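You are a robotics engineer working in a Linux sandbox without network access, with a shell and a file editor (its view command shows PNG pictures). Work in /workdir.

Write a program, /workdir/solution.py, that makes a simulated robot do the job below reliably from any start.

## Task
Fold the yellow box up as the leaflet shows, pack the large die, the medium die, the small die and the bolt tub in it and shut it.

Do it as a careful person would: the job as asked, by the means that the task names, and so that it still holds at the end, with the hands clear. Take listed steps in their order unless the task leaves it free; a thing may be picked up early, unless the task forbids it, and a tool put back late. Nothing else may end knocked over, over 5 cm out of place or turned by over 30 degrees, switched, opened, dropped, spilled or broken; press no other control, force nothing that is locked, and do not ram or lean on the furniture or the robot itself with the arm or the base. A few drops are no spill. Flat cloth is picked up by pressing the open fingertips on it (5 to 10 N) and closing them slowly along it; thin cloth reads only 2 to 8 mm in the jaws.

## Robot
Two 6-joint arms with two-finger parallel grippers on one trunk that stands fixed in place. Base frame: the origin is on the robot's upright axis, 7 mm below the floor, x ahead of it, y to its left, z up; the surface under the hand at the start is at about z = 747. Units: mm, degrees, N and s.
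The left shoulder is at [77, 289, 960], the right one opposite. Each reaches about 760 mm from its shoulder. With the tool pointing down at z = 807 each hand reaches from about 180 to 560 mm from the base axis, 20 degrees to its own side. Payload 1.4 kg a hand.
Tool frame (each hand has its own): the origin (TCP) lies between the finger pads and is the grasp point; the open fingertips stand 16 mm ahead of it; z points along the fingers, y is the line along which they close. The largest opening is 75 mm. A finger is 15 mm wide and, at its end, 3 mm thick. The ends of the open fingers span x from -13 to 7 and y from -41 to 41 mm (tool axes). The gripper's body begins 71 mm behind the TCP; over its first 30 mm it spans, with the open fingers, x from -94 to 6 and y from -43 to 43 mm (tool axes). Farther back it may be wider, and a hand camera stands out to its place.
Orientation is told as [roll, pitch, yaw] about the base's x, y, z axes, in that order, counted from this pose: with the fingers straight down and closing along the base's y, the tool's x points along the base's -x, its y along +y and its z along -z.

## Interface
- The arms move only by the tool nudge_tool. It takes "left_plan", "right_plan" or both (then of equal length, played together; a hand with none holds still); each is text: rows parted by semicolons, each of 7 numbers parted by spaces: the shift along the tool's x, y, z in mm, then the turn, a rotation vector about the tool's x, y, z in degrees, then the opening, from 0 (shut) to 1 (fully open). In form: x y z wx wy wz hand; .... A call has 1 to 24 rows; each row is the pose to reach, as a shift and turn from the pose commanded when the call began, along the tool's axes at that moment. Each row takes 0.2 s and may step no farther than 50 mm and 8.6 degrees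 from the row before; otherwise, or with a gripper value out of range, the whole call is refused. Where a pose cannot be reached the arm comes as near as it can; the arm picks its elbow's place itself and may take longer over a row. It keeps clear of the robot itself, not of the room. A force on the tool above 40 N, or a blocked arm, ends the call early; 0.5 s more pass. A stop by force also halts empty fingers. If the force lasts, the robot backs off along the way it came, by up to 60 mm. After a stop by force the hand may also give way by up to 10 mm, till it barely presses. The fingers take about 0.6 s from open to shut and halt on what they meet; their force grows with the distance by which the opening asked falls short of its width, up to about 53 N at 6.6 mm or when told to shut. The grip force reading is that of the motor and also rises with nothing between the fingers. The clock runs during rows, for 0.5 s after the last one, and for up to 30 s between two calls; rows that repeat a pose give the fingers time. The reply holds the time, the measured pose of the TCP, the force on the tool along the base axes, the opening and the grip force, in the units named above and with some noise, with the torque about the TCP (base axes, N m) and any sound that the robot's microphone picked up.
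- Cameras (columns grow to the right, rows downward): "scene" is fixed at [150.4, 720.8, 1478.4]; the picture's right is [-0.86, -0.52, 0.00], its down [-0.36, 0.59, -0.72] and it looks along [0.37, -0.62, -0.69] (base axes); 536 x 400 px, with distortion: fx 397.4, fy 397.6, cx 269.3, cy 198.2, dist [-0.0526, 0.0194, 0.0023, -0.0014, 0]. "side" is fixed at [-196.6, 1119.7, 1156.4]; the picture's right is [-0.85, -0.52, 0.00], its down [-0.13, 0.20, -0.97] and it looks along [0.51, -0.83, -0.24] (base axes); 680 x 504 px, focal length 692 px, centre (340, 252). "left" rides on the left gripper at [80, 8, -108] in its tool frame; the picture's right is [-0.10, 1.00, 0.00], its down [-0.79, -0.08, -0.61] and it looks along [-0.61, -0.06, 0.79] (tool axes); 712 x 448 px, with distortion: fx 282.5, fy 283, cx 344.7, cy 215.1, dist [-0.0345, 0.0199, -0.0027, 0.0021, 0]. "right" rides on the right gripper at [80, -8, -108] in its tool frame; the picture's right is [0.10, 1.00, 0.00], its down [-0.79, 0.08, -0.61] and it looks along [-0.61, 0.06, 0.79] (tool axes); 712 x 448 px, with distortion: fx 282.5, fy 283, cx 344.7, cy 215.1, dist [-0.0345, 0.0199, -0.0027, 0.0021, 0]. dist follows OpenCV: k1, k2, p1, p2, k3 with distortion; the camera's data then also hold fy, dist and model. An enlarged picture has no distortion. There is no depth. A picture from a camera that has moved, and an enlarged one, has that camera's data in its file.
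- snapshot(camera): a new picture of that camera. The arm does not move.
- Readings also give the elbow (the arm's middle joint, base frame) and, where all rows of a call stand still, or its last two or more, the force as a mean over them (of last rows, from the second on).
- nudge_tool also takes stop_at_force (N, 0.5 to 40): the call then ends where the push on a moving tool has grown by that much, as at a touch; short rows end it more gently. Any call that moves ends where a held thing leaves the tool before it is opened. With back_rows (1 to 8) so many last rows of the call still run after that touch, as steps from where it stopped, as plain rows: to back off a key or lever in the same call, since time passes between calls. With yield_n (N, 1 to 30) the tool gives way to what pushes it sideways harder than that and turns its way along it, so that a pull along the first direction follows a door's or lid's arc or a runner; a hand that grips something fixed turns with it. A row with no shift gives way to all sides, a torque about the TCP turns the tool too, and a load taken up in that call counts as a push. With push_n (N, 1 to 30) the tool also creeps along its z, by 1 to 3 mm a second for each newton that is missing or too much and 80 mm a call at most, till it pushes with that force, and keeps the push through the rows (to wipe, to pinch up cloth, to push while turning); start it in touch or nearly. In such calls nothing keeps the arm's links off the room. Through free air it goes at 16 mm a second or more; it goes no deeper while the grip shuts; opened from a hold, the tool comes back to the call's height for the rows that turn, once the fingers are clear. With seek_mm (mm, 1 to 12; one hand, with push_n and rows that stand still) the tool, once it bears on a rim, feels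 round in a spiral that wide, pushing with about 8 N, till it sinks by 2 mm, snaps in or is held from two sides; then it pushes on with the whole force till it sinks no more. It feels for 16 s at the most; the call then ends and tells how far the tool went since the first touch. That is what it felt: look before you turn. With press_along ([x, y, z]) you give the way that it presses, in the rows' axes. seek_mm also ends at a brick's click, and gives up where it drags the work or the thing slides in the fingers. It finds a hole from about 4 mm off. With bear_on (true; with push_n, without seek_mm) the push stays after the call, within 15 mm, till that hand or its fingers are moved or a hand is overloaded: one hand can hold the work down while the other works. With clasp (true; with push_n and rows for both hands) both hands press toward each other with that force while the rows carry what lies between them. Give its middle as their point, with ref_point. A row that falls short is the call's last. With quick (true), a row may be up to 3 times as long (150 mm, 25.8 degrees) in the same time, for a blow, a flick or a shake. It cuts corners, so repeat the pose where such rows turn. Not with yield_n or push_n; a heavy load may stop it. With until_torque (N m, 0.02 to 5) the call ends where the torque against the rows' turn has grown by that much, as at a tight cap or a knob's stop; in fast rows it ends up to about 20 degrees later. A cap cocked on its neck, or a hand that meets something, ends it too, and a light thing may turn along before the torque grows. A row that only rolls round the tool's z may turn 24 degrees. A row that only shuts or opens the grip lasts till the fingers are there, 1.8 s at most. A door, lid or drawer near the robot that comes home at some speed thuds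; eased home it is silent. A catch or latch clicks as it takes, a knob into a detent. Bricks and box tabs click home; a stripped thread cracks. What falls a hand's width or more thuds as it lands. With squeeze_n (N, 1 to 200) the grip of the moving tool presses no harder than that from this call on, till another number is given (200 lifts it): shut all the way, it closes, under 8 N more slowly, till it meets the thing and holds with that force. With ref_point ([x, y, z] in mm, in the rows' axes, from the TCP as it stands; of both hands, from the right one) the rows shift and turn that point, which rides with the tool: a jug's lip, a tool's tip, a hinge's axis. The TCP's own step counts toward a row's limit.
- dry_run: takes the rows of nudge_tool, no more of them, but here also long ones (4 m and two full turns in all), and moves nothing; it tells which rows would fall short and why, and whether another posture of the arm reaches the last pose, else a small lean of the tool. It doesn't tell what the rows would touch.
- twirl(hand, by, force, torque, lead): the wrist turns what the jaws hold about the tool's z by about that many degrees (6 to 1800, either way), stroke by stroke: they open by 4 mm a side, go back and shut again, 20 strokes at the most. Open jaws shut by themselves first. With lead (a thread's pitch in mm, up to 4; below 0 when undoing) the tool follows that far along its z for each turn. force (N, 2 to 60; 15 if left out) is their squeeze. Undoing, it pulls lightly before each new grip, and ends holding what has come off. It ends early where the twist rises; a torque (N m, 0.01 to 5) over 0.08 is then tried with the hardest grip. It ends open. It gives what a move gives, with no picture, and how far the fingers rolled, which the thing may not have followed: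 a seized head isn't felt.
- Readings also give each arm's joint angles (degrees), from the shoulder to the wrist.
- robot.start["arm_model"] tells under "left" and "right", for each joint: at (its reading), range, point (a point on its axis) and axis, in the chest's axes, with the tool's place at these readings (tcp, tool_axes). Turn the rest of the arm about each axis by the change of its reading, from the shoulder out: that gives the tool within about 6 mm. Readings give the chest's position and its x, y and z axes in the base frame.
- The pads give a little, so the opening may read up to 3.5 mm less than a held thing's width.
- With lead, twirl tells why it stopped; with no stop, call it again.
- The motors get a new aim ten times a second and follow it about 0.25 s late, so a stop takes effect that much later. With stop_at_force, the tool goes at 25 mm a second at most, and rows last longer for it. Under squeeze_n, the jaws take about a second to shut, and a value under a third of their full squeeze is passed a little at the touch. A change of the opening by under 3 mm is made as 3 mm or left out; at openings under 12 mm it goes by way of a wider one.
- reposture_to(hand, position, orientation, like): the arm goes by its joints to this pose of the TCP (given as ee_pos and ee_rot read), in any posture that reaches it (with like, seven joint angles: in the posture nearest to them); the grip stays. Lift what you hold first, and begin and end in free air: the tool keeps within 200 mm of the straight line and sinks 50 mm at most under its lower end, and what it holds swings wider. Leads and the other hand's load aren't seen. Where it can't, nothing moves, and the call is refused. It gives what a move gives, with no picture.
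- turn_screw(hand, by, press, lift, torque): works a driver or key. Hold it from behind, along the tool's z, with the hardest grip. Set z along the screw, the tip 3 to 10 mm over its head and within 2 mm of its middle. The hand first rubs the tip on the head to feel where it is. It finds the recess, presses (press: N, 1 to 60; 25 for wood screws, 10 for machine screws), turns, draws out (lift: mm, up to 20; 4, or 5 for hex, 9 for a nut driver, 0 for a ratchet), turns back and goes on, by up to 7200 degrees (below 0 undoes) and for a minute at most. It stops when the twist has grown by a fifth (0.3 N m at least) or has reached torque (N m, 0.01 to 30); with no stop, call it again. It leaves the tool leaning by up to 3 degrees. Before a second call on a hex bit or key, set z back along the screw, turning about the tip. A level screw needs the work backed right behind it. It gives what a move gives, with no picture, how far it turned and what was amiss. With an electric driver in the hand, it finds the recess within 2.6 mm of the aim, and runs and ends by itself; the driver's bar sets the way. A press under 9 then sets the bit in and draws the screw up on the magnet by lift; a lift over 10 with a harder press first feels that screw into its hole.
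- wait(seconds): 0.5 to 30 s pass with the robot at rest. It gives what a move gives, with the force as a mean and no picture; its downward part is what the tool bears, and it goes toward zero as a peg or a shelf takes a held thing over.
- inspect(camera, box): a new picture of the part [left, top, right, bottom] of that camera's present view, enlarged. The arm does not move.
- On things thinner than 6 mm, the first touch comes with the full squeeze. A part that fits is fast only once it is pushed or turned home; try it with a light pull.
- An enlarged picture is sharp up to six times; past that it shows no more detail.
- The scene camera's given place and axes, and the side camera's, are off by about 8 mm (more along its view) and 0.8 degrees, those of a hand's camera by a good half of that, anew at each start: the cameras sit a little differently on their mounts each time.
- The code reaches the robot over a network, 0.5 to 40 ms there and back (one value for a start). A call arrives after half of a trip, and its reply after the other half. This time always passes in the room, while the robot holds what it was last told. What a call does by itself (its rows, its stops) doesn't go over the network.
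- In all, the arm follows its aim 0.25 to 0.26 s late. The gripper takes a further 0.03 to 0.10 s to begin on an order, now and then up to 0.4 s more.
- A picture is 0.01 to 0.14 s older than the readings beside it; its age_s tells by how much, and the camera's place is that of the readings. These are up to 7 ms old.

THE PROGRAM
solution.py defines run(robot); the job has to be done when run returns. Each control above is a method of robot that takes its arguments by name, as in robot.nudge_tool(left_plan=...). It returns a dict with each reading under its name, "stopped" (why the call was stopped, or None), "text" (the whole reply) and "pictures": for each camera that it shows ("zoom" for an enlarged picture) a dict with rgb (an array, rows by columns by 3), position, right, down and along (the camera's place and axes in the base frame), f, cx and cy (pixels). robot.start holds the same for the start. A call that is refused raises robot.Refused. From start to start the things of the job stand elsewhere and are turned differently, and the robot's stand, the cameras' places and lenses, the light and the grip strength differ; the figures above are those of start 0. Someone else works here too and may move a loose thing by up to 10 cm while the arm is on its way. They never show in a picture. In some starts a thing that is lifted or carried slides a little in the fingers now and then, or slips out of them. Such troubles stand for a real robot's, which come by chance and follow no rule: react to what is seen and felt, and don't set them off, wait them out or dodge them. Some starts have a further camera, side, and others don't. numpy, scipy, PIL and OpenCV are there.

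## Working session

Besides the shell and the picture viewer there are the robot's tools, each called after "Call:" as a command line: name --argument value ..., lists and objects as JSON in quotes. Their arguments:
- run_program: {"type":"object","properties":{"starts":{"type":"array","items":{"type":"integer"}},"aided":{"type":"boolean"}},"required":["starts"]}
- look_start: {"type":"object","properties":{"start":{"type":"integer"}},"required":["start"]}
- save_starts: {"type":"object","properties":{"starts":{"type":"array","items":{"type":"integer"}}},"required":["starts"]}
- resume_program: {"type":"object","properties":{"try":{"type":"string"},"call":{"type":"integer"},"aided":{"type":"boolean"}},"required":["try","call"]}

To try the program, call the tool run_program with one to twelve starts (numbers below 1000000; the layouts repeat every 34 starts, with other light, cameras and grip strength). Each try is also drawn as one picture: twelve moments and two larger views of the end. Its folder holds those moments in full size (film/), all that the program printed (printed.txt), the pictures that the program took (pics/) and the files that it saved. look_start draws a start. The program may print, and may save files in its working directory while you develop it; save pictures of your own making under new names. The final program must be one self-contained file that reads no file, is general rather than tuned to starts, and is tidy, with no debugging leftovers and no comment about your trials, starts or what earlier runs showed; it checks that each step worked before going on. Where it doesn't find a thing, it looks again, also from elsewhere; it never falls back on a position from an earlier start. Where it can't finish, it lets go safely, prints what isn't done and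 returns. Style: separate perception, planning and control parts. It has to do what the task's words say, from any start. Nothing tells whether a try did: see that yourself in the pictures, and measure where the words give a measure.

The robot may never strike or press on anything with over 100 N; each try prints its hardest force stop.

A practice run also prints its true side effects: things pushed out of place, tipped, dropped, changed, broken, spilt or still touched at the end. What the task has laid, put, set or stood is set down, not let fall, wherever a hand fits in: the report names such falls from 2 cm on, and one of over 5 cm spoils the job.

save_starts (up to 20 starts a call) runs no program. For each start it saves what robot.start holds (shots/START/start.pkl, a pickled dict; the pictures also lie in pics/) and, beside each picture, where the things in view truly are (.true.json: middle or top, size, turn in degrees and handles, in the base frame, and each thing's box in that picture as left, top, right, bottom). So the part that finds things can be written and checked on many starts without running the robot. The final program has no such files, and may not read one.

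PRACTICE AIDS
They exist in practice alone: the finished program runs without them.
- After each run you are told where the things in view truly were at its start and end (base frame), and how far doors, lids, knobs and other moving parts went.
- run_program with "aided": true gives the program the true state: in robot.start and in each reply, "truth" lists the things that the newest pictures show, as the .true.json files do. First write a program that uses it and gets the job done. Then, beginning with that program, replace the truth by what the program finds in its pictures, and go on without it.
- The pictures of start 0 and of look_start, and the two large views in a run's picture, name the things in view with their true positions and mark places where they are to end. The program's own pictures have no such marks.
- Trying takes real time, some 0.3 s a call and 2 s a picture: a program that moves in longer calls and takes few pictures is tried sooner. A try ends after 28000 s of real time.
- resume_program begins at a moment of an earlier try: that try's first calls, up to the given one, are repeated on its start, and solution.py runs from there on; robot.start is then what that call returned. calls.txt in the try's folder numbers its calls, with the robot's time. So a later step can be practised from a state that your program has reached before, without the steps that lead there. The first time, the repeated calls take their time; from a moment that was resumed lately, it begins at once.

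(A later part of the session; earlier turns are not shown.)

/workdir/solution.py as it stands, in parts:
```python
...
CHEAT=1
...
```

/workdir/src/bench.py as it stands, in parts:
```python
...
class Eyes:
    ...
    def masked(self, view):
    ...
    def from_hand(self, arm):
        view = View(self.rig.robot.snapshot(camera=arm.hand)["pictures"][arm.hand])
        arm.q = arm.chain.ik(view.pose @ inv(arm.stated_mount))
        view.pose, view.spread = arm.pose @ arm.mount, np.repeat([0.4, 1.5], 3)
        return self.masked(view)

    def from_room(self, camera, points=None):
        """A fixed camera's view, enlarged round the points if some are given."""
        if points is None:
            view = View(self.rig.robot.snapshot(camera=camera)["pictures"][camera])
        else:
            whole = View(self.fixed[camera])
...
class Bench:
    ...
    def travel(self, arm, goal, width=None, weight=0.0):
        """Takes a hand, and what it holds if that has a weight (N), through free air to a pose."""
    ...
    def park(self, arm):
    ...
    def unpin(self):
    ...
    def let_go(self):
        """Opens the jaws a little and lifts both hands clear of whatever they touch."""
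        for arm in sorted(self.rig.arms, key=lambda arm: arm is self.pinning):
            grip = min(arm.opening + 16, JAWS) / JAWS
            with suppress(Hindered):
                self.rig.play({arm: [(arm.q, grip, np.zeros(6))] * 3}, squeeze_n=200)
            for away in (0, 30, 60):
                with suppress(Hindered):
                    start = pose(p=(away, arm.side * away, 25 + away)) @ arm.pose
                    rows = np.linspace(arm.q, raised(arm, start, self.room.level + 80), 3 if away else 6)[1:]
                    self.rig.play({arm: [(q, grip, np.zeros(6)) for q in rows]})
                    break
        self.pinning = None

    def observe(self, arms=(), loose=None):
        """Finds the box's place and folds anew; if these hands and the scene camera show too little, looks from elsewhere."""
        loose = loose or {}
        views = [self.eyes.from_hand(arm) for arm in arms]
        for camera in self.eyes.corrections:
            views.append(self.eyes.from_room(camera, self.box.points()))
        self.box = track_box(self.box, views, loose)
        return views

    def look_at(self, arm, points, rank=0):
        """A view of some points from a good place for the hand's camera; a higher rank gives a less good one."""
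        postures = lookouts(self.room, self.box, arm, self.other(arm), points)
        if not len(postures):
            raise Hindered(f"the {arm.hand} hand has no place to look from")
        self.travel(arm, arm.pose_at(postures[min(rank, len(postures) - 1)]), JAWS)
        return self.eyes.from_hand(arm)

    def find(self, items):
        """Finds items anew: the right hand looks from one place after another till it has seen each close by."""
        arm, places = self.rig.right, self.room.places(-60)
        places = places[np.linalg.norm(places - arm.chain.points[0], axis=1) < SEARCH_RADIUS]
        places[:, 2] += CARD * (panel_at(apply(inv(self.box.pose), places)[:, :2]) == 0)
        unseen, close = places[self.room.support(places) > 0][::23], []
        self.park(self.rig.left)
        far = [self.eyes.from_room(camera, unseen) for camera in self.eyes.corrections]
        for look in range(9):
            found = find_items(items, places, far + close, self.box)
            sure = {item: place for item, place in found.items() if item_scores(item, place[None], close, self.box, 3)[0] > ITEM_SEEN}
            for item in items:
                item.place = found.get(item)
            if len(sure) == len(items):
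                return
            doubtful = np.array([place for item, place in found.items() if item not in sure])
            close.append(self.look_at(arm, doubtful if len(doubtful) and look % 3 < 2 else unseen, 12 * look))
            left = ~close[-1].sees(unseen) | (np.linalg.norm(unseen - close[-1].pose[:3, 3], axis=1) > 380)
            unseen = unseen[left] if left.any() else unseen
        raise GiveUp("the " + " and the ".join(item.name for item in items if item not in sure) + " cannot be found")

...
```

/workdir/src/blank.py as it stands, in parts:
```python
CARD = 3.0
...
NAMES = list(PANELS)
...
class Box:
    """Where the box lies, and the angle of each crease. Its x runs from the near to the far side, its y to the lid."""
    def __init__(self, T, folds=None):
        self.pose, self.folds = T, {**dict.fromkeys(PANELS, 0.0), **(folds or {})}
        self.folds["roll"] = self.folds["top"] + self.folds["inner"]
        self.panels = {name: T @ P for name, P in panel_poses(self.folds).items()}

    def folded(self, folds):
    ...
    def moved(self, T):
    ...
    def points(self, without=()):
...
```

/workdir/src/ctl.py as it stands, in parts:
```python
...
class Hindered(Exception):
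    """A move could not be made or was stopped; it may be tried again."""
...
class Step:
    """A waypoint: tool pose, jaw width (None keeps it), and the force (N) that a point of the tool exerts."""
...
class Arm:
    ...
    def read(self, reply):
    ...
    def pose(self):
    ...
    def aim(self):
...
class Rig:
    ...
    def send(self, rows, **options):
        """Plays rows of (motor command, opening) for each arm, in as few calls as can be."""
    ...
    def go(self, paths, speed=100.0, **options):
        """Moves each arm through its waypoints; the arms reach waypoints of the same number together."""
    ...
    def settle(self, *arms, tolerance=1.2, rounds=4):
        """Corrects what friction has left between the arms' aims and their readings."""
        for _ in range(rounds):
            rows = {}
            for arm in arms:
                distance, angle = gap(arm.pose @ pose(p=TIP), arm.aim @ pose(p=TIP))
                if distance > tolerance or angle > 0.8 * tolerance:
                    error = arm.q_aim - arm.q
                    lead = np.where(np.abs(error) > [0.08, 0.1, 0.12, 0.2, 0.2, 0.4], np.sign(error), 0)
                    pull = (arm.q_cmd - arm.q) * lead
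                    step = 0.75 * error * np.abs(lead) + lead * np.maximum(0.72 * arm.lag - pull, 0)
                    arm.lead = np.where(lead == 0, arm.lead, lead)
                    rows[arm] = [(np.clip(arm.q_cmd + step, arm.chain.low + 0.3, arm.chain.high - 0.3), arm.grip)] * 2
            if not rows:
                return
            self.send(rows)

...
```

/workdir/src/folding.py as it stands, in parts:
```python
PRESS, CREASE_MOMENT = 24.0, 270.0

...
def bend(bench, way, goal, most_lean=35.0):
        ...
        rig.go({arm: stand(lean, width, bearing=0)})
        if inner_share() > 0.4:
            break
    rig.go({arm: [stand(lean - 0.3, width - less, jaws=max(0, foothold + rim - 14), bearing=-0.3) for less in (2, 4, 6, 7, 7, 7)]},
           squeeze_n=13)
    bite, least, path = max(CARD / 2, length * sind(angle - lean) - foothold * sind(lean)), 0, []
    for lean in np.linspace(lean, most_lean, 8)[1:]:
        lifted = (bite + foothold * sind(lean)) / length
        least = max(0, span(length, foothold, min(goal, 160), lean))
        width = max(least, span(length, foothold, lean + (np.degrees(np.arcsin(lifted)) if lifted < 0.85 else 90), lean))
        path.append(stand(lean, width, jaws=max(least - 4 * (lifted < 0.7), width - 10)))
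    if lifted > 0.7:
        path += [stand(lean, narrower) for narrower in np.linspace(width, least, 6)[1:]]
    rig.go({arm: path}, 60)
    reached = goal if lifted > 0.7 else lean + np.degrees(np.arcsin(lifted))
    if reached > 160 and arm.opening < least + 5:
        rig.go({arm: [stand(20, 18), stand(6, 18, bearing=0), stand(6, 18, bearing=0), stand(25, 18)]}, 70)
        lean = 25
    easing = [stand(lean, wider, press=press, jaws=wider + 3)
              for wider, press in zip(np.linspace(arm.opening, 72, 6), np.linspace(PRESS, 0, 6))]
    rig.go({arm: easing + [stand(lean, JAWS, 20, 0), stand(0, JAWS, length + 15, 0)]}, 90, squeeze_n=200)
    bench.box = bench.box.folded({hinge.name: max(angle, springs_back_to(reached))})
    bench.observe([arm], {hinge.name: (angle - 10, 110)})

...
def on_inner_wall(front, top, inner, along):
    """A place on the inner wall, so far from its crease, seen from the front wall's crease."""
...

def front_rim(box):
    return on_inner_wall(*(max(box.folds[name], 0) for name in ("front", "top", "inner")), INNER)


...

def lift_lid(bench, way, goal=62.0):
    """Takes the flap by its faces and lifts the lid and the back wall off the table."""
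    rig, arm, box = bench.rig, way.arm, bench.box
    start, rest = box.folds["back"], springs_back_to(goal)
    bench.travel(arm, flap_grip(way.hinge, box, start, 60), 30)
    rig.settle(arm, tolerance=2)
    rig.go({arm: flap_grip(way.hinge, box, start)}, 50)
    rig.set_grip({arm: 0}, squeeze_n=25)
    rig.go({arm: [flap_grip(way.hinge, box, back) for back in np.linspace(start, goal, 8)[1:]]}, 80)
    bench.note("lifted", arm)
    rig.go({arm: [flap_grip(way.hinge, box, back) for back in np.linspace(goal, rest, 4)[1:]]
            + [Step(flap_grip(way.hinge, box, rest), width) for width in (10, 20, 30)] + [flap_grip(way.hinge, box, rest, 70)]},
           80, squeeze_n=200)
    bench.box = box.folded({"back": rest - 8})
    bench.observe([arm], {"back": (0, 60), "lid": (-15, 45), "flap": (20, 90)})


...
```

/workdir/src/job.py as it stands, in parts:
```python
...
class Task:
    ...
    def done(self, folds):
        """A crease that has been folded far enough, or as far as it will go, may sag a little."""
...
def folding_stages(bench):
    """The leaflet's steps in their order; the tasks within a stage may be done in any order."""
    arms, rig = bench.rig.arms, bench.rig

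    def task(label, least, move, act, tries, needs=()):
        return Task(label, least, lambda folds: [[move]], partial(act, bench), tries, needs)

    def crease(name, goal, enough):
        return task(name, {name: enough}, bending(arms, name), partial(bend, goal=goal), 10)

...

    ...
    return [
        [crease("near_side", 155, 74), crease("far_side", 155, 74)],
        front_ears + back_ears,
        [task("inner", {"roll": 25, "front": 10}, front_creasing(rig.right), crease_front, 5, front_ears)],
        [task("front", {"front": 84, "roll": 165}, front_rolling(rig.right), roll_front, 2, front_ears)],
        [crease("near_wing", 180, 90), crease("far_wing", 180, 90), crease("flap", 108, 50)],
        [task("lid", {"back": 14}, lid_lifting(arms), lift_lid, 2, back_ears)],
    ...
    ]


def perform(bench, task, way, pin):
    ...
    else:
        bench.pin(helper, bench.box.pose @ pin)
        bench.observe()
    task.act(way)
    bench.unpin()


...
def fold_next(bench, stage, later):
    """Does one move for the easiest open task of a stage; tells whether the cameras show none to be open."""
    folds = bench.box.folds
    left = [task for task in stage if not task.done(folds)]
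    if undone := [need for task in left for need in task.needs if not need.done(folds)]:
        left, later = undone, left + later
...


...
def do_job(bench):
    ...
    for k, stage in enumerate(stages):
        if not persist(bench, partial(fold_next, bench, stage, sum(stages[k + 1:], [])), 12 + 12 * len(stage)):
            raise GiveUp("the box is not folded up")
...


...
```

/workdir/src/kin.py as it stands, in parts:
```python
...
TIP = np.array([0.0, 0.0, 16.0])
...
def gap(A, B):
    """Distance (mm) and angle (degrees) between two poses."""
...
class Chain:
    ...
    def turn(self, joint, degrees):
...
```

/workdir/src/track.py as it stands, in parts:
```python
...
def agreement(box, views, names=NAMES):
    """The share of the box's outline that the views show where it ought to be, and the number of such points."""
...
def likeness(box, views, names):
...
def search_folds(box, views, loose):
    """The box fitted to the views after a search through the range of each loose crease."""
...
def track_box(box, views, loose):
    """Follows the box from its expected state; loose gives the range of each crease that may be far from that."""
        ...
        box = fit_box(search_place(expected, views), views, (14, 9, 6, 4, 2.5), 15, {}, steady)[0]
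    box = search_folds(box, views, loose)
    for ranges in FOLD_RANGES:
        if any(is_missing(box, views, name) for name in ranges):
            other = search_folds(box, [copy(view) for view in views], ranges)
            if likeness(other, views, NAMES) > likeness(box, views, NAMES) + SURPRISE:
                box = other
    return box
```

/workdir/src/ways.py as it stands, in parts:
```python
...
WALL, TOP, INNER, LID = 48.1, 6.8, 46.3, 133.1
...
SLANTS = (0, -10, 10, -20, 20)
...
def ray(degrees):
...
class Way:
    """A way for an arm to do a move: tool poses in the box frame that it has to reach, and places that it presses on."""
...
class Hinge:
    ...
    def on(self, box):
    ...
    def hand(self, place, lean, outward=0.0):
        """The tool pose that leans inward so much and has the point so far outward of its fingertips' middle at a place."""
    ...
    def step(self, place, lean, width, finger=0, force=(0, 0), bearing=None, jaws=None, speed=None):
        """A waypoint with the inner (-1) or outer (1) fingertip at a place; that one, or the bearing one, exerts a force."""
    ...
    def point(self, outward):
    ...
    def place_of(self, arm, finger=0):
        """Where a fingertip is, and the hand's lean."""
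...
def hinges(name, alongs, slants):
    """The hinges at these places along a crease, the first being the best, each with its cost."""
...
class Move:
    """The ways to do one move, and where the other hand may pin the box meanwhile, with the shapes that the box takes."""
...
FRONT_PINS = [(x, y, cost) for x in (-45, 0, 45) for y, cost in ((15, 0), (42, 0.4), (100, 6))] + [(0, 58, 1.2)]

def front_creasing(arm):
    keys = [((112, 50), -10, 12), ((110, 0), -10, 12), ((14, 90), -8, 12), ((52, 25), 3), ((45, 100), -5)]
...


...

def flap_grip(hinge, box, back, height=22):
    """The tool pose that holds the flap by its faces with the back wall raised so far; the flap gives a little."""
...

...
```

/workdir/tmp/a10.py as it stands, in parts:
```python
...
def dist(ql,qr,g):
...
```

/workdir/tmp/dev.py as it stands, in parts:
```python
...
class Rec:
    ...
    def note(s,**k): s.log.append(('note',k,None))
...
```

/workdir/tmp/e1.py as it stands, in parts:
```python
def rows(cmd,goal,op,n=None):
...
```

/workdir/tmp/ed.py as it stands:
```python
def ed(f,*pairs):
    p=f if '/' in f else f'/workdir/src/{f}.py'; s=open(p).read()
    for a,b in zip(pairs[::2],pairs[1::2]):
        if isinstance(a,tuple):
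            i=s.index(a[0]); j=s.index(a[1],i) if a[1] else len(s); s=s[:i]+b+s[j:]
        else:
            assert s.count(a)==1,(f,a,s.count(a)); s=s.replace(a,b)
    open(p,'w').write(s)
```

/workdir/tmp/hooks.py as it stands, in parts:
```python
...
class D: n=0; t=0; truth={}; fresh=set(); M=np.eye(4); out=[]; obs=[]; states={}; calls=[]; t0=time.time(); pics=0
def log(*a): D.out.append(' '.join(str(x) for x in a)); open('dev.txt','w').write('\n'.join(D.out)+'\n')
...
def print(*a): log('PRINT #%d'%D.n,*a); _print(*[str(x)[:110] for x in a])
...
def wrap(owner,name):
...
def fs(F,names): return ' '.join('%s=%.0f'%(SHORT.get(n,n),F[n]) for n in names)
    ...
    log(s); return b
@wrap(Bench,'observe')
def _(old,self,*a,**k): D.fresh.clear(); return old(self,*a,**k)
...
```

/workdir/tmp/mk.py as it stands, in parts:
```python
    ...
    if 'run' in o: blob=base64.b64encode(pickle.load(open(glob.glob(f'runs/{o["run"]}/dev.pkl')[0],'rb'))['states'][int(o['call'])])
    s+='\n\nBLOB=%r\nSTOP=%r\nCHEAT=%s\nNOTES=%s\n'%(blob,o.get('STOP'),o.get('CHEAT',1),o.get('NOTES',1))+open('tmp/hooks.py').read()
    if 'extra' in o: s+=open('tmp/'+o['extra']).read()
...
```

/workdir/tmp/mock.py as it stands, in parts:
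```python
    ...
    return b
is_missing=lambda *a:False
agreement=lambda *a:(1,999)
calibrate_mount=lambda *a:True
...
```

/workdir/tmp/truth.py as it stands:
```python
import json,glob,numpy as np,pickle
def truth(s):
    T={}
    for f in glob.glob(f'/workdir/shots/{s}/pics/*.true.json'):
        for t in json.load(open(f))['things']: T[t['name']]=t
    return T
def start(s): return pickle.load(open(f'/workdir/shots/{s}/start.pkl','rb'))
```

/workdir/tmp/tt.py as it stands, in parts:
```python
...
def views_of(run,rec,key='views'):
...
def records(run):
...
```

View /workdir/tmp/m.png

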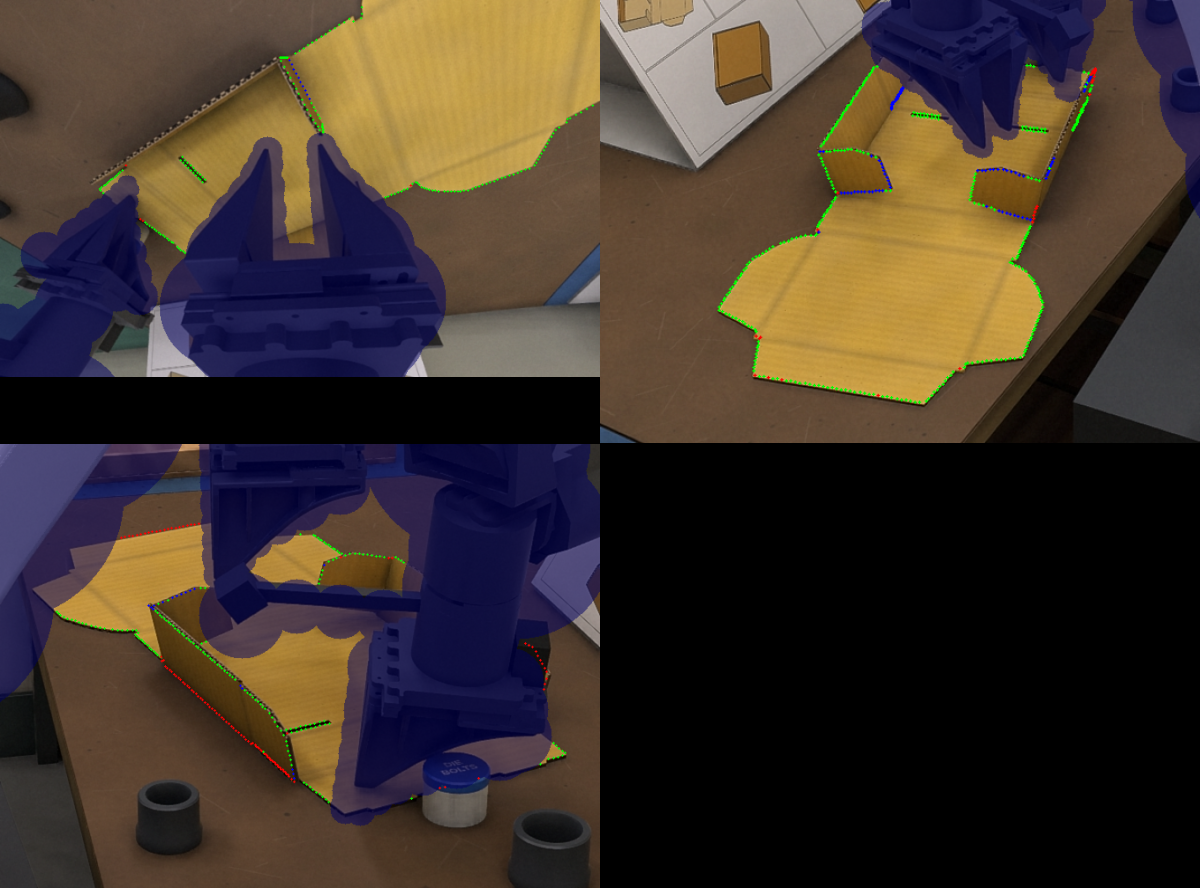

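```bash
cd /workdir && cat src/plan.py; grep -n "def yellowness" -A6 src/*.py; grep -n "yellowness" src/*.py | cut -c1-150
```

```text
def all_attitudes():
    """Tool orientations, upright or tilted up to 40 degrees any way, and their tilts."""
    tilts = [(0, 0)] + list(product((10, 20, 30, 40), range(0, 360, 30)))
    R = [rot([-sind(way), cosd(way), 0], tilt) @ rot("z", heading) @ TOOL_DOWN
         for tilt, way in tilts for heading in range(0, 360, 15)]
    return np.array(R), np.repeat([tilt for tilt, _ in tilts], 24)


ATTITUDES, TILTS = all_attitudes()
JOINT_STEPS = np.array([4.0, 4.5, 4.5, 6.5, 6.5, 7.5])


def shortfall(value, least, scale):
    """A cost that is nil down to the least value wanted and grows steeply below it."""
    return (np.maximum(least - value, 0) / scale) ** 4


def strain(arm, q):
    """Cost of postures near a joint's limit or with the arm stretched out."""
    slack = arm.slack(q)
    return shortfall(slack, 13, 5) + 100 * (slack < 3) + (np.maximum(60 - q[..., 2], 0) / 15) ** 2


def crowding(room, arm, q, opening):
    """Cost of postures near the trunk or the things on the table."""
    balls = arm_balls(arm, q, opening)
    trunk = np.minimum(trunk_clearance(balls), trunk_clearance(arm_balls(arm, q, opening, as_read=True)))
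    return shortfall(trunk, 24, 10) + shortfall(room.clearance(balls), 16, 7)


def raised(arm, T, level):
    """Motor angles with the fingertips raised to a level, and drawn in if the reach asks for it."""
    T = above(T, max(0, level - tip_of(T)[2]))
    inward = unit((arm.chain.points[0] - T[:3, 3]) * [1, 1, 0])
    q = arm.angles(np.array([pose(p=inward * pull) @ T for pull in range(0, 160, 10)]))
    return np.clip(q[(arm.slack(q) > 4).argmax()], arm.chain.low + 2, arm.chain.high - 2)


def route(room, box, arm, other, goal, opening, carried=0.0):
    """Motor angles, row by row, that take a hand through free air to a pose, and by how much (mm) they lack room."""
    end = arm.solve(goal)[0]
    best = (np.inf, None)
    for height, drawn_in in ((0, 0), (75, 0), (110, 0), (160, 0), (110, 90), (160, 170), (240, 0), (240, 120)):
        stops = [arm.q_aim, raised(arm, arm.aim, room.level + height), raised(arm, goal, room.level + height), end]
        if drawn_in:
            middle = arm.pose_at((stops[1] + stops[2]) / 2)
            stops.insert(2, raised(arm, pose(p=(0, arm.side * drawn_in, 0)) @ middle, room.level + height))
        rows = np.vstack([np.linspace(a, b, int(np.ceil(np.max(np.abs(b - a) / JOINT_STEPS) - 0.02)) + 1)[1:]
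                          for a, b in zip(stops, stops[1:])] + [end])
        q = np.vstack([arm.q_aim, rows])
        centres, radii = balls = arm_balls(arm, q, opening)
        gaps = np.array([box.clearance(balls) - carried, room.clearance(balls) - carried, trunk_clearance(balls),
                         (centres[..., 2] - radii).min(1) - room.level,
                         arm_clearance(arm, q, opening, other, other.q_aim, other.opening)])
        wanted = np.minimum([18, 22, 25, 25, 55], gaps[:, [0, -1]].min(1) - 3)
        lack = (wanted - gaps.min(1)).max()
        if lack < best[0]:
            best = (lack, rows)
        if lack <= 0:
            break
    return best[1], best[0]


def in_hand_view(arm, poses, points):
    """For tool poses, how large each point looks to the hand camera: nil where the fingers or the frame hide it."""
    cameras = poses @ arm.mount
    local = (points - cameras[..., None, :3, 3]) @ cameras[..., :3, :3]
    depth = np.maximum(local[..., 2], 1)
    across, down = np.abs(local[..., 0]) / depth, local[..., 1] / depth
    return ((across < 1.15) & (down > -0.7) & (down < np.clip(across - 0.5, 0, 0.6))) * 200 / np.linalg.norm(local, axis=-1)


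def lookouts(room, box, arm, other, points, heights=(80, 130), count=150):
    """Free postures from which the hand camera has the best view of some points, the best first."""
    tips = np.array(list(product(range(240, 600, 40), arm.side * np.arange(-280, 480, 40), room.level + np.array(heights))))
    tips = tips[np.argsort(np.linalg.norm(tips - points.mean(0), axis=1))[:90 * len(heights)]]
    poses = poses_of(ATTITUDES[TILTS <= 30][::5, None], tips).reshape(-1, 4, 4)
    q = arm.angles(poses)
    easy = strain(arm, q) < 0.3
    q = q[easy][np.argsort(-in_hand_view(arm, poses[easy], points).sum(1))[:4 * count]]
    free = (trunk_clearance(arm_balls(arm, q, JAWS)) > 40) & (room.clearance(arm_balls(arm, q, JAWS)) > 35)
    free &= box.clearance(arm_balls(arm, q, JAWS)) > 22
    return q[free & (arm_clearance(arm, q, JAWS, other, other.q_aim, other.opening) > 70)][:count]


def spread_out(postures, count, start):
    """A few postures that differ most from each other, in an order that is quick to go through."""
    picked = [postures[0]]
    while len(picked) < count:
        gaps = np.linalg.norm((postures[:, None] - picked) * [2, 1.5, 1, 1, 1.5, 0.6], axis=-1)
        picked.append(postures[gaps.min(1).argmax()])
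    tour = [start]
    while picked:
        tour.append(picked.pop(int(np.argmin([np.abs((q - tour[-1]) / JOINT_STEPS).max() for q in picked]))))
    return tour[1:]


def resting_pose(room, box, arm, eyes):
    """A pose to the arm's own side in which it hides little of the work from the fixed cameras."""
    tips = np.array(list(product((230, 280, 330, 380), arm.side * np.arange(400, 660, 50), [room.level + 190])))
    attitudes = np.array([rot("z", arm.side * heading) @ TOOL_DOWN for heading in (0, 40, 80)])
    poses = poses_of(attitudes[:, None], tips).reshape(-1, 4, 4)
    q = arm.angles(poses)
    centres, radii = arm_balls(arm, q, JAWS)
    cost = strain(arm, q) + crowding(room, arm, q, JAWS) + np.abs(poses[:, 1, 3]) / 1500
    work = apply(box.pose, list(product((-130, 0, 130), (-300, -150, -70, 70, 150, 280), [20])))
    for eye, weight in zip(eyes, (2, 0.7)):
        aside = np.linalg.norm(np.cross(centres[..., None, :] - eye, unit(work - eye)), axis=-1)
        cost = cost + weight * (aside < radii[:, None]).any(1).mean(1)
    return poses[cost.argmin()]
src/percept.py:1:def yellowness(rgb):
src/percept.py-2-    a = rgb.astype(np.float32)
src/percept.py-3-    return np.maximum(np.minimum(a[..., 0], 1.25 * a[..., 1]) - 1.35 * a[..., 2], -15)
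src/percept.py-4-
src/percept.py-5-
src/percept.py-6-def search_blank(view, z, yaws=np.arange(-180, 180, 4.0), cell=4.0):
src/percept.py-7-    """Coarse pose of the flat blank on the level z, and the share of it that shows yellow."""
src/items.py:50:            likeness *= (1 - blue) * (yellowness(inside) < 35) * (inside.min(-1) < 150)
src/percept.py:1:def yellowness(rgb):
src/percept.py:11:    seen = sample((yellowness(view.smooth) > 45).astype(np.float32), pixels)
src/table.py:15:    tints = tint(colours[(yellowness(colours) < 45) & (colours[:, 0] > 1.12 * colours[:, 2]) & (colours[:, 2] < 165)])
src/track.py:46:        drop = yellowness(inner) - yellowness(outer)
src/track.py:47:        shading = 0.8 * np.abs(inner[..., 1] - outer[..., 1]) * (np.minimum(yellowness(inner), yellowness(outer)) > 35)
src/track.py:109:    masks = [cv2.GaussianBlur((yellowness(view.smooth) > 45).astype(np.float32), (0, 0), 2) for view in views]
```

```bash
cd /workdir && cat > tmp/t2.py <<'EOF'
__name__='x'; exec(open('/workdir/tmp/tt.py').read())
y0=yellowness; FOLD_RANGES=[]
for tag,f in (('abs',y0),('n40',lambda a:y0(a)*200/(a[...,0]+40.)),('n100',lambda a:y0(a)*260/(a[...,0]+100.)),('g',lambda a:np.maximum(np.minimum(a[...,0],1.25*a[...,1])-1.35*a[...,2],-15)*190/(np.maximum(a[...,0],1.25*a[...,1])+15.))):
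    yellowness=f; rows=[]
    for run in sorted(glob.glob('/workdir/runs/104*')+glob.glob('/workdir/runs/101_start26')):
        for o in records(run)[::2]:
            V=views_of(run,o); b=track_box(Box(o['pose'],o['folds']),V,o['loose']); t=o['true_folds']
            e=[abs(t[n]-b.folds[n]) for n in NAMES[1:] if n in o['fresh'] and n not in('top','inner')]
            rows.append([*agreement(b,V),np.mean(e),max(e),*gap(b.pose,o['true_pose'])])
    r=np.array(rows); print(tag,' '.join('%.2f'%x for x in r.mean(0)),'|',' '.join('%.2f'%x for x in np.percentile(r,95,axis=0)[2:]))
EOF
python tmp/t2.py
```

```text
abs 0.94 725.31 0.57 1.62 0.62 0.29 | 0.89 3.15 1.22 0.70
n40 0.80 612.96 0.93 2.26 1.11 0.36 | 1.45 3.44 2.01 0.81
n100 0.88 680.58 0.78 2.01 0.93 0.34 | 1.19 3.13 1.65 0.77
g 0.74 569.20 1.02 2.43 1.29 0.37 | 1.57 3.69 2.17 0.82
```

```bash
cd /workdir && cat src/items.py src/packing.py
```

```text
ITEM_PROFILES = {"large die": ((23, 0), (23, 11), (20.7, 33)), "medium die": ((19.5, 0), (19.5, 10), (17.2, 30)),
                 "small die": ((17, 0), (17, 10), (14.7, 28)), "bolt tub": ((19, 0), (20, 24), (20, 31))}
BORES = {"large die": 16.4, "medium die": 12.9, "small die": 10.3}
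ITEM_SEEN = 0.5


class Item:
    """A round thing to pack: rings of (radius, height) give its shape, and its place is the middle of its foot."""

    def __init__(self, name):
        self.name, self.profile, self.place = name, np.array(ITEM_PROFILES[name], float), None
        self.radius, self.height = self.profile.max(0)
        self.lidded, self.ring = name not in BORES, BORES.get(name, 17.0)
        self.weight, self.fetched = 0.5 if self.lidded else self.radius ** 2 * self.height / 8000, False

    def outline(self, places, eye):
        """Points round its outline at each of these places, as seen from the eye, and their outward normals."""
        sight = unit(places + [0, 0, self.height / 2] - eye)[:, None]
        side, turns = unit(np.cross(sight, [0, 0, 1])), np.arange(9, 360, 18)[:, None]
        normals = side * cosd(turns) + np.cross(side, sight) * sind(turns)
        level = normals * [1, 1, 0]
        rings = self.profile[(np.stack([np.linalg.norm(level, axis=-1), normals[..., 2]], -1) @ self.profile.T).argmax(-1)]
        return places[:, None] + unit(level) * rings[..., :1] + [0, 0, 1] * rings[..., 1:], normals


def glow(colours):
    """How warm and bright colours are: the table and the card have more of it than the things to pack."""
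    logs = np.log(colours + 10)
    return (logs[..., 0] - logs[..., 2]) / 0.3 + logs.mean(-1) / 0.5


def item_scores(item, places, views, box, slack):
    """For each place: how much (up to 1) the views look like the item within slack (mm) of it, and how sharp its outline is."""
    sums, weights = np.zeros((2, len(places))), np.full(len(places), 1.0)
    frames = np.array(list(box.panels.values()))
    for view in views:
        eye, near = view.pose[:3, 3], view.sees(places + [0, 0, item.height])
        points, normals = item.outline(places[near], eye)
        grain = np.maximum(np.linalg.norm(places[near] - eye, axis=1) / view.f[0], 0.6)[:, None]
        inside, inner, outer, outside = (sample(view.smooth, view.project(points + normals * step[..., None]))
                                         for step in (-slack - grain, -0.8 * grain, 0.8 * grain, slack + grain))
        tops, outward = places[near, None] + [0, 0, item.height], unit(normals * [1, 1, 0])
        rim, middle = (sample(view.smooth, view.project(tops + outward * (item.ring + s * (0.6 + 0.6 * grain[..., None])))) for s in (1, -1))
        bore = np.log((rim + 10) / (middle + 10)).mean(-1) * (not item.lidded)
        blue = (middle[..., 2] > 1.35 * middle[..., 0] + 25).mean(1, keepdims=True)
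        if item.lidded:
            likeness = np.tanh(np.linalg.norm(outside - inside, axis=-1) / 40) * np.minimum(2 * blue, 1)
        else:
            likeness = 0.75 * np.tanh(glow(outside) - glow(inside)) + 0.25 * np.tanh(5 * bore)
            likeness *= (1 - blue) * (yellowness(inside) < 35) * (inside.min(-1) < 150)
        sharpness = np.tanh(np.linalg.norm(np.log((outer + 10) / (inner + 10)), axis=-1)) + 2 * np.tanh(bore)
        uncovered = card_met(frames, eye, (points - slack * normals).reshape(-1, 3)).min(1).reshape(-1, points.shape[1]) > -3
        shown = view.sees(points + slack * normals) & uncovered
        sums[:, near] += (np.array([likeness, sharpness]) * shown / grain).sum(-1)
        weights[near] += ((0.2 + 0.8 * shown) * shown.any(1, keepdims=True) / grain).sum(1)
    return sums / weights


def square(reach, step):
    return np.array(list(product(np.arange(-reach, reach + 0.1, step), np.arange(-reach, reach + 0.1, step), [0])))


def pinpoint(item, near, views, box):
    """The place near a guess at which the views show the item best, with its likeness and sharpness there."""
    for offsets, weights in ((square(12, 3), (1, 0.5)), (square(3, 1), (0.3, 1)), (square(1, 0.5), (0.3, 1))):
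        scores = item_scores(item, near + offsets, views, box, 2.5)
        best = (weights @ scores).argmax()
        near = near + offsets[best]
    return near, *scores[:, best]


def find_items(items, places, views, box):
    """Looks for the items among these places, and tells those of a kind apart by size; gives the places of those found."""
    found = {}
    for kind in filter(None, ([item for item in items if item.lidded == lidded] for lidded in (False, True))):
        scores, fits = item_scores(kind[len(kind) // 2], places, views, box, 4.5)[0], []
        while scores.max(initial=0) > 0.6 * ITEM_SEEN and len(fits) < len(kind) + 3:
            fits.append([pinpoint(item, places[scores.argmax()], views, box) for item in kind])
            scores[np.linalg.norm(places - places[scores.argmax()], axis=1) < 36] = 0
        kept = []
        for fit in sorted(fits, key=lambda fit: -max(likeness for _, likeness, _ in fit)):
            apart = all(np.linalg.norm(fit[0][0] - other[0][0]) > 30 for other in kept)
            if apart and len(kept) < len(kind) and max(likeness for _, likeness, _ in fit) > ITEM_SEEN:
                kept.append(fit)
        sharpness = np.array([[each[2] for each in fit] for fit in kept]).reshape(-1, len(kind))
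        found.update({kind[i]: kept[k][i][0] for k, i in zip(*linear_sum_assignment(-sharpness))})
    return found
def take_up(bench, item, places):
    """Finds an item close by, grips it and lifts it. Gives the arm, the place to take it to and the tool pose there."""
    rig, width = bench.rig, min(2 * item.radius + GRIP_ROOM, JAWS)
    for _ in range(4):
        arm, grip, place, release, _ = best_transfer(bench.room, bench.box, rig.arms, item, places)
        bench.make_way(arm, np.array([grip, release]))
        bench.travel(arm, grip @ APPROACH, width)
        rig.settle(arm, tolerance=3)
        seen_at, likeness, _ = pinpoint(item, item.place, [bench.eyes.from_hand(arm)], bench.box)
        if likeness > ITEM_SEEN and np.linalg.norm(seen_at - item.place) < 10:
            break
        bench.find([item])
    else:
        raise Hindered(f"the {item.name} does not stay in sight")
    grip, item.place = pose(p=seen_at - item.place) @ grip, seen_at
    rig.go({arm: [grip @ APPROACH, grip @ pose(p=(0, 0, -10))]}, 60)
    rig.settle(arm, tolerance=2)
    rig.go({arm: grip}, 40)
    rig.set_grip({arm: 0}, squeeze_n=25 if item.lidded else 45)
    bench.note("gripped", arm)
    check_hold(arm, item)
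    item.place = None
    rig.go({arm: Step(arm.pose_at(raised(arm, grip, bench.room.level + 50)), force=(0, 0, item.weight))}, 80)
    return arm, place, release


def check_hold(arm, item):
    if arm.opening < item.radius:
        raise Hindered(f"the {item.name} is not in the hand")


def transfer(bench, item, places):
    """Takes an item to the best of some places and sets it down there."""
    rig = bench.rig
    arm, place, release = take_up(bench, item, places)
    bench.travel(arm, above(release, OVER_WALL), weight=item.weight)
    bench.note("carried", arm)
    rig.settle(arm, tolerance=2)
    check_hold(arm, item)
    rig.go({arm: [Step(above(release, 8), force=(0, 0, item.weight)), Step(release, force=(0, 0, -3), speed=15)]}, 50)
    bench.note("down", arm)
    check_hold(arm, item)
    width = arm.opening + 12
    rig.go({arm: [Step(release, width)] * 3 + [above(release, OVER_WALL)]}, 70, squeeze_n=200)
    item.place = place
    rig.set_grip({arm: 1})
    item.place, likeness, _ = pinpoint(item, place, [bench.eyes.from_hand(arm)], bench.box)
    if likeness < ITEM_SEEN:
        bench.find([item])


def set_aside(bench, item):
    """Stands an item on a free part of the table that is easy to reach."""
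    transfer(bench, item, free_places(bench.room, bench.box, bench.rig.right, item))


def is_packed(box, item):
    return (np.abs(apply(inv(box.pose), item.place)[:2] - [0, 2]) + item.radius < [74, 54]).all()


def pack(bench, item):
    """Puts an item into a free corner of the box; one that stands too far off is first brought nearer."""
    room, box = bench.room, bench.box
    corners = free_corners(room, box, item)
    if best_transfer(room, box, bench.rig.arms, item, corners)[-1] > 25 and not item.fetched:
        item.fetched = True
        set_aside(bench, item)
    else:
        transfer(bench, item, corners)


def shut_lid(bench, lowering, tucking):
    """One hand lowers the lid, the other tucks its flap in behind the front wall, and the first presses it home."""
    rig, upper, lower = bench.rig, lowering.arm, tucking.arm
    bench.make_way(upper, bench.box.pose @ lowering.keys)
    _, lid, along = raise_back_wall(bench, lowering)
    hinge = lowering.hinge.on(bench.box)
    rig.go({upper: [on_lid(hinge, 90, *stage, -35) for stage in np.linspace((lid, along), (66, 95), 6)[1:]]}, 50)
    rig.settle(upper, tolerance=2)
    bench.box = bench.box.folded({"back": 90, "lid": 66})
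    bench.travel(lower, tucking.hinge.on(bench.box).hand((45, 95), -40), 0)
    bench.observe([lower], {"back": (70, 95), "lid": (40, 90), "flap": (30, 100)})
    hinge, front = lowering.hinge.on(bench.box), tucking.hinge.on(bench.box)

    def tuck(outward, up, push=0.0):
        return front.step((outward, up), -40, 0, force=(-push, 0))

    rig.go({lower: tuck(28, 94)})
    rig.settle(lower, tolerance=2)
    rig.go({lower: [tuck(6, 84), tuck(-8, 75, 1.5), tuck(-21, 71, 2)]}, 30)
    bench.note("tucked", lower)
    rig.go({upper: on_lid(hinge, 90, 80, 95, -35, 1), lower: tuck(-14, 56, 2)}, 20)
    bench.note("lowered", upper)
    rig.go({lower: [tuck(8, 64), tuck(60, 100)]}, 50)
    rig.go({upper: [on_lid(hinge, 90, 90, 100, -35, 2), on_lid(hinge, 90, 92, 100, -35, 8)]}, 30)
    bench.note("home", upper)
    rig.go({upper: [on_lid(hinge, 90, angle, 100, -35) for angle in (90, 70, 50, 20)]}, 50)
    bench.box = bench.box.folded({"back": 90, "lid": 89, "flap": 90})
    rig.take(rig.robot.wait(seconds=5))
    bench.observe([lower, upper], {"back": (30, 95), "lid": (10, 95)})
```

```bash
cd /workdir && cat > tmp/e.py <<'EOF'
exec(open('tmp/ed.py').read())
ed('track','''    box = search_folds(box, views, loose)
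    for ranges in FOLD_RANGES:
        if any(is_missing(box, views, name) for name in ranges):
            other = search_folds(box, [copy(view) for view in views], ranges)
            if likeness(other, views, NAMES) > likeness(box, views, NAMES) + SURPRISE:
                box = other
    return box
''','''    return search_folds(box, views, loose)


def review_folds(box, views):
    """The box with any crease put right that the views clearly show at quite another angle."""
    for ranges in FOLD_RANGES:
        other = search_folds(box, [copy(view) for view in views], ranges)
        if likeness(other, views, NAMES) > likeness(box, views, NAMES) + SURPRISE and not is_missing(other, views, list(ranges)[-1]):
            box = other
    return box
''')
ed('blank','''        self.folds["roll"] = self.folds["top"] + self.folds["inner"]
''','''        self.folds["roll"] = self.folds["top"] + self.folds["inner"]
        self.folds["rise"] = self.folds["front"] + self.folds["roll"] / 2
''')
ed('ctl','''        for _ in range(rounds):
            rows = {}
            for arm in arms:
                distance, angle = gap(arm.pose @ pose(p=TIP), arm.aim @ pose(p=TIP))
''','''        for corrected in range(rounds):
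            rows = {}
            for arm in arms:
                distance, angle = gap(arm.pose @ pose(p=TIP), arm.aim @ pose(p=TIP))
                if corrected and distance > 9:
                    raise Hindered(f"something is in the {arm.hand} hand's way")
''')
ed('bench','self.room.level + 80), 3 if away else 6)','self.room.level + 125), 3 if away else 8)',
('    def observe','    def look_at'),'''    def observe(self, arms=(), loose=None):
        """Finds the box's place and folds anew; if these hands and the fixed cameras show too little, looks from elsewhere."""
        loose, expected = loose or {}, self.box
        views = [self.eyes.from_hand(arm) for arm in arms] + self.eyes.from_around(self.box.points())
        self.box = track_box(expected, views, loose)
        if any(is_missing(self.box, views, name) for name in list(loose)[-1:]):
            self.box = expected.moved(self.box.pose)
            self.examine(loose, views)

    def examine(self, loose=None, views=()):
        """Looks the box over with each hand's camera in turn."""
        self.unpin()
        views = list(views)
        for arm in self.rig.arms:
            self.park(self.other(arm))
            views.append(self.look_at(arm, self.box.points()[::23]))
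        views += self.eyes.from_around(self.box.points())
        self.box = review_folds(track_box(self.box, views, loose or {}), views)

''','''        return self.masked(view)


class Bench''','''        return self.masked(view)

    def from_around(self, points):
        return [self.from_room(camera, points) for camera in self.corrections]


class Bench''','far = [self.eyes.from_room(camera, unseen) for camera in self.eyes.corrections]','far = self.eyes.from_around(unseen)')
ed('folding','PRESS, CREASE_MOMENT = 24.0, 270.0','PRESS = 24.0','min(goal, 160)','min(goal, 168)','if reached > 160 and arm.opening < least + 5','if reached > 175 and arm.opening < least + 12',
'''    reached = goal if''','''    bench.note("bent %.0f %.0f" % (foothold, least), arm)
    reached = goal if''',
('def front_rim','def lift_lid'),'''def pry_front(bench, way):
    """A finger pad pushes at the flat wall's rim and lifts it by friction, till the crease at the wall's top gives."""
    rig, arm, hinge = bench.rig, way.arm, way.hinge.on(bench.box)

    def at_rim(angle, off=(0, 0), push=0.0, down=0.0):
        return hinge.step((WALL + TOP + INNER) * ray(angle) + off - [0, CARD / 2], -10, 24, 1, -push * ray(angle) - [0, down])

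    bench.travel(arm, at_rim(0, (10, 35)).T, 24)
    rig.go({arm: at_rim(0, (10, 8))})
    rig.settle(arm, tolerance=3, rounds=2)
    rig.go({arm: [at_rim(0, (10, 0)), at_rim(0, (7, 0), 0, 6), at_rim(0, push=18, down=6), at_rim(0, push=18, down=14)]}, 25)
    rig.go({arm: [at_rim(angle, push=push, down=-angle / 15) for angle, push in ((0, 18), (12, 18), (22, 15), (32, 11))]}, 30)
    bench.note("pried", arm)
    rig.go({arm: [at_rim(32), at_rim(32, (28, 5))]}, 70)
    bench.box = bench.box.folded({"top": 12})
    bench.observe([arm], {"front": (-3, 30), "top": (-5, 60)})


def raise_front(bench, way):
    """A finger pad takes the front wall, whose rim is off the table, up against the ears."""
    rig, arm, hinge = bench.rig, way.arm, way.hinge.on(bench.box)
    rim = on_inner_wall(*(bench.box.folds[name] for name in ("front", "top", "inner")), INNER)
    reach, start, bite = np.linalg.norm(rim), np.degrees(np.arctan2(rim[1], rim[0])), min(rim[1], 13)

    def at_rim(angle, off=(0, 0), push=0.0, lift=0.0):
        risen = np.interp(angle, [np.clip(start, 40, 70), 86], [0, 1])
        place = (reach - 20 * risen) * ray(angle) + off - (1 - risen) * bite * ray(74)
        return hinge.step(place, -16 + 4 * risen, 24, 1, lift * ray(angle + 90) - push * ray(angle))

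    bench.travel(arm, at_rim(start, (10, 40)).T, 24)
    rig.go({arm: at_rim(start, (10, 0))}, 70)
    rig.settle(arm, tolerance=2, rounds=2)
    rig.go({arm: [at_rim(angle, push=np.interp(angle, [10, 50], [6, 1]), lift=min((angle - start) / 6, 3.3))
                  for angle in np.linspace(start, 94, 10)]}, 50)
    bench.note("upright", arm)
    rig.go({arm: [at_rim(80, lift=2), hinge.step((80, 85), -12, 24, 1)]}, 70)
    bench.box = bench.box.folded({"front": 44})
    bench.observe([arm], {"front": (-3, 65), "top": (-5, 80)})


def roll_front(bench, way):
    """One fingertip pushes the front wall up and rolls the inner wall down over the ears; the jaws then pinch it home."""
    rig, arm, hinge = bench.rig, way.arm, way.hinge.on(bench.box)
    start = np.array([bench.box.folds[name] for name in ("front", "top", "inner")])

    def on_face(folds, lean, force=0.0, width=64, off=(0, 0)):
        normal = ray(sum(folds) + 90)
        return hinge.step(on_inner_wall(*folds, 33) - CARD * normal + off, lean, width, -1, force * ray(min(sum(folds) + 90, 260)))

    clear, lean = 18 * ray(sum(start) - 90), np.interp(sum(start), [60, 100], [-20, -5])
    bench.travel(arm, on_face(start, lean, off=clear + [8, 30]).T, 64)
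    rig.go({arm: on_face(start, lean, off=clear)}, 70)
    rig.settle(arm, tolerance=2)
    upright = np.maximum(start, (90, 25, 8))
    rig.go({arm: [on_face(start + share * (upright - start), lean + share * (-5 - lean), 5 * share) for share in np.linspace(0, 1, 6)]}, 45)
    bench.note("up", arm)
    rig.go({arm: [on_face(np.maximum(upright, (90, top, 13)), 0, 8) for top in (50, 75)]}, 40)
    bench.note("level", arm)
    rig.go({arm: [on_face((90, 92, max(20, start[2])), 0, 10, 54), on_face((90, 92, 45), 0, 12, 42)]}, 30)
    bench.note("rolling", arm)
    if hinge.place_of(arm)[0][1] < 36:
        rig.go({arm: on_face((90, 90, 64), 0, 8, 28)}, 30)
        bench.note("rolled", arm)
        rig.go({arm: [hinge.step((-3.4, 13), 0, width) for width in (16, 8, 0, 0)]}, 30)
        bench.note("pinched", arm)
    if 5 < arm.opening < 14:
        press_tabs(bench, arm, hinge)
    else:
        rig.go({arm: [Step(arm.pose, 64), hinge.step((0, 80), 0, 64), hinge.step((40, 115), 0, 64)]}, 50)
    bench.observe([arm], {"front": (0, 92), "top": (0, 185)})


def press_tabs(bench, arm, hinge):
    """Rocks the pinched wall so that its tabs enter their slots, then presses on its top till they have clicked home."""
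    rig = bench.rig
    rig.heard = ""
    rig.go({arm: [hinge.step((-3.4, 13), lean, 0, force=(0, -down)) for lean, down in ((-8, 5), (0, 15), (8, 18), (0, 5))]}, 40)
    bench.note("rocked", arm)
    rig.go({arm: [hinge.step((-3.4, 13), 0, width) for width in (9, 13, 30, 30)] + [hinge.step((-3.4, 70), 0, 30)]}, 60)
    bench.note("released", arm)
    rig.go({arm: [hinge.step((-5, 70), 0, 0), hinge.step((-5, 60), 0, 0)]}, 40)
    rig.settle(arm)
    for down in (20, 29):
        rig.go({arm: [hinge.step((-5, 50), 0, 0, force=(0, -force)) for force in (5, down, down)]}, 20)
        bench.note("pressed", arm)
        if rig.heard.count("click") > 1:
            break
    rig.go({arm: [hinge.step((-5, 52), 0, 0), hinge.step((-5, 80), 0, 0)]}, 60)
    bench.box = bench.box.folded(dict.fromkeys(("front", "top", "inner", "near_side", "far_side", "near_front_ear", "far_front_ear"), 90))


''')
ed('ways',('def front_creasing','def flap_grip'),'''def front_raising(arm):
    keys = [((112, 50), -13, 12), ((110, 0), -13, 12), ((-6, 81), -12, 12), ((52, 25), -10), ((80, 85), -12, 12)]
    return Move([Way(arm, [hinge.hand(*key) for key in keys], 24, cost, [hinge.point(0), hinge.point(105)], hinge=hinge)
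                 for hinge, cost in hinges("front", (0, -15, 15), SLANTS)], FRONT_PINS)


def front_rolling(arm):
    keys = [((70, 60), -20, -32), ((75, 90), -20, -32), ((-38, 55), 0, -32), ((-3, 13), -8), ((-3, 13), 8), ((-3, 70), 0)]
    return Move([Way(arm, [hinge.hand(*key) for key in keys], 60, 2 * cost, hinge=hinge)
                 for hinge, cost in hinges("front", (0, -20, 20), SLANTS)], FRONT_PINS, [{"front": 90, "top": 70}])


''')
ed('job','crease("near_side", 155, 74), crease("far_side", 155, 74)','crease("near_side", 168, 85), crease("far_side", 168, 85)',
'partial(bend, goal=goal), 10)','partial(bend, goal=goal), 12)',
('        [task("inner"','        [crease("near_wing"'),'''        [task("rim", {"rise": 3.5}, front_raising(rig.right), pry_front, 6, front_ears)],
        [task("front", {"front": 25}, front_raising(rig.right), raise_front, 4, front_ears)],
        [task("roll", {"front": 84, "roll": 165}, front_rolling(rig.right), roll_front, 3, front_ears)],
''',
'''                bench.observe()
                if lost := [item for item in bench.room.items if item.place is None]:
                    bench.find(lost)
''','''                bench.examine()
                bench.find(bench.room.items)
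''',
'''    folds = bench.box.folds
    left = [task for task in stage if not task.done(folds)]
''','''    if len(stage) > 1 and all(task.done(bench.box.folds) for task in stage):
        bench.examine()
    folds = bench.box.folds
    left = [task for task in stage if not task.done(folds)]
''','12 + 12 * len(stage)','12 + 14 * len(stage)')
ed('tmp/hooks.py','''@wrap(Bench,'observe')''','''@wrap(None,'review_folds')
def _(old,box,views):
    D.obs[-1]['review']=True; b=old(box,views); c=[n for n in NAMES if abs(b.folds[n]-box.folds[n])>4]
    log('  examined#%d'%D.n,fs(b.folds,[n for n in NAMES if abs(b.folds[n])>3]),*(['WAS',fs(box.folds,c)] if c else [])); return box if CHEAT else b
@wrap(Bench,'examine')
def _(old,self,*a,**k): D.fresh.clear(); return old(self,*a,**k)
@wrap(Bench,'observe')''')
ed('tmp/mock.py','is_missing=lambda *a:False','is_missing=lambda *a:False\nreview_folds=lambda b,v:b')
EOF
python tmp/e.py && python tmp/mk.py STOP=near_wing && timeout 550 python tmp/mock.py 10 8 2>&1 | tail -12; grep -n "place is\|\.place" src/table.py src/shape.py
```

```text
2433 lines
Trying again: something is in the right hand's way
Trying again: something is in the right hand's way
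Trying again: something is in the right hand's way
Not done: the near_back_ear does not fold
#242 t=387/15 near_back_ear l (-1, 24, 174.0) pin [   0. -152.] tilt 10
PRINT #246 Trying again: something is in the right hand's way
#262 t=421/17 near_back_ear l (-1, 24, 174.0) pin [   0. -152.] tilt 10
PRINT #266 Trying again: something is in the right hand's way
#282 t=454/18 near_back_ear l (-1, 24, 174.0) pin [   0. -152.] tilt 10
PRINT #286 Trying again: something is in the right hand's way
PRINT #302 Not done: the near_back_ear does not fold
END #308 t=501 wall 18
src/shape.py:68:            if item is not without and item.place is not None:
src/shape.py:69:                x, y, z = np.moveaxis(points - item.place, -1, 0)
```

```bash
cd /workdir && cat > tmp/e.py <<'EOF'
exec(open('tmp/ed.py').read())
ed('tmp/mock.py','is_missing=lambda *a:False','is_missing=lambda *a:False\nFRICTION_LAG*=0.1')
ed('tmp/hooks.py','''@wrap(Bench,'observe')''','''@wrap(Rig,'settle')
def _(old,self,*arms,**k):
    a=arms[0]; E=[]; dist=lambda:E.append(round(float(gap(a.pose@pose(p=TIP),a.aim@pose(p=TIP))[0]),1)); dist(); send=self.send
    self.send=lambda *x,**y:(send(*x,**y),dist())
    try: old(self,*arms,**k)
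    finally:
        del self.send
        if max(E[1:]+[0])>5.5: log('   settle#%d'%D.n,a.hand[0],E)
@wrap(Bench,'observe')''')
EOF
python tmp/e.py && python tmp/mk.py STOP=near_wing && timeout 550 python tmp/mock.py 10 8 2>&1 | tail -12
```

```text
2441 lines
Not done: the roll does not fold
#197 t=334/17 far_front_ear l (1, 24, 164.0) pin [   0. -152.] tilt 20
#220 t=379/18 rim r (0, -1, 0) pin [ 0. 42.] tilt 20
#236 t=409/19 front r (0, -1, 0) pin [ 0. 42.] tilt 20
#249 t=426/19 roll r (0, -1, 0) pin [ 0. 42.] tilt 20
#266 t=452/20 roll r (0, -1, 0) pin [ 0. 42.] tilt 20
#284 t=483/20 roll r (0, -1, 0) pin [ 0. 42.] tilt 20
PRINT #302 Not done: the roll does not fold
END #308 t=528 wall 20
```

```bash
cd /workdir && grep -n "opening" tmp/mock.py | cut -c1-220; python tmp/mk.py
```

```text
11:            if h+'_plan' in k: rows=k[h+'_plan'].split(';'); v=np.array(rows[-1].split(),float); s.put(h,s.T[h]@nudged(np.r_[v[3:6],v[:3]])); s.r[h+'_opening']=v[6]*75+.01
2441 lines
```

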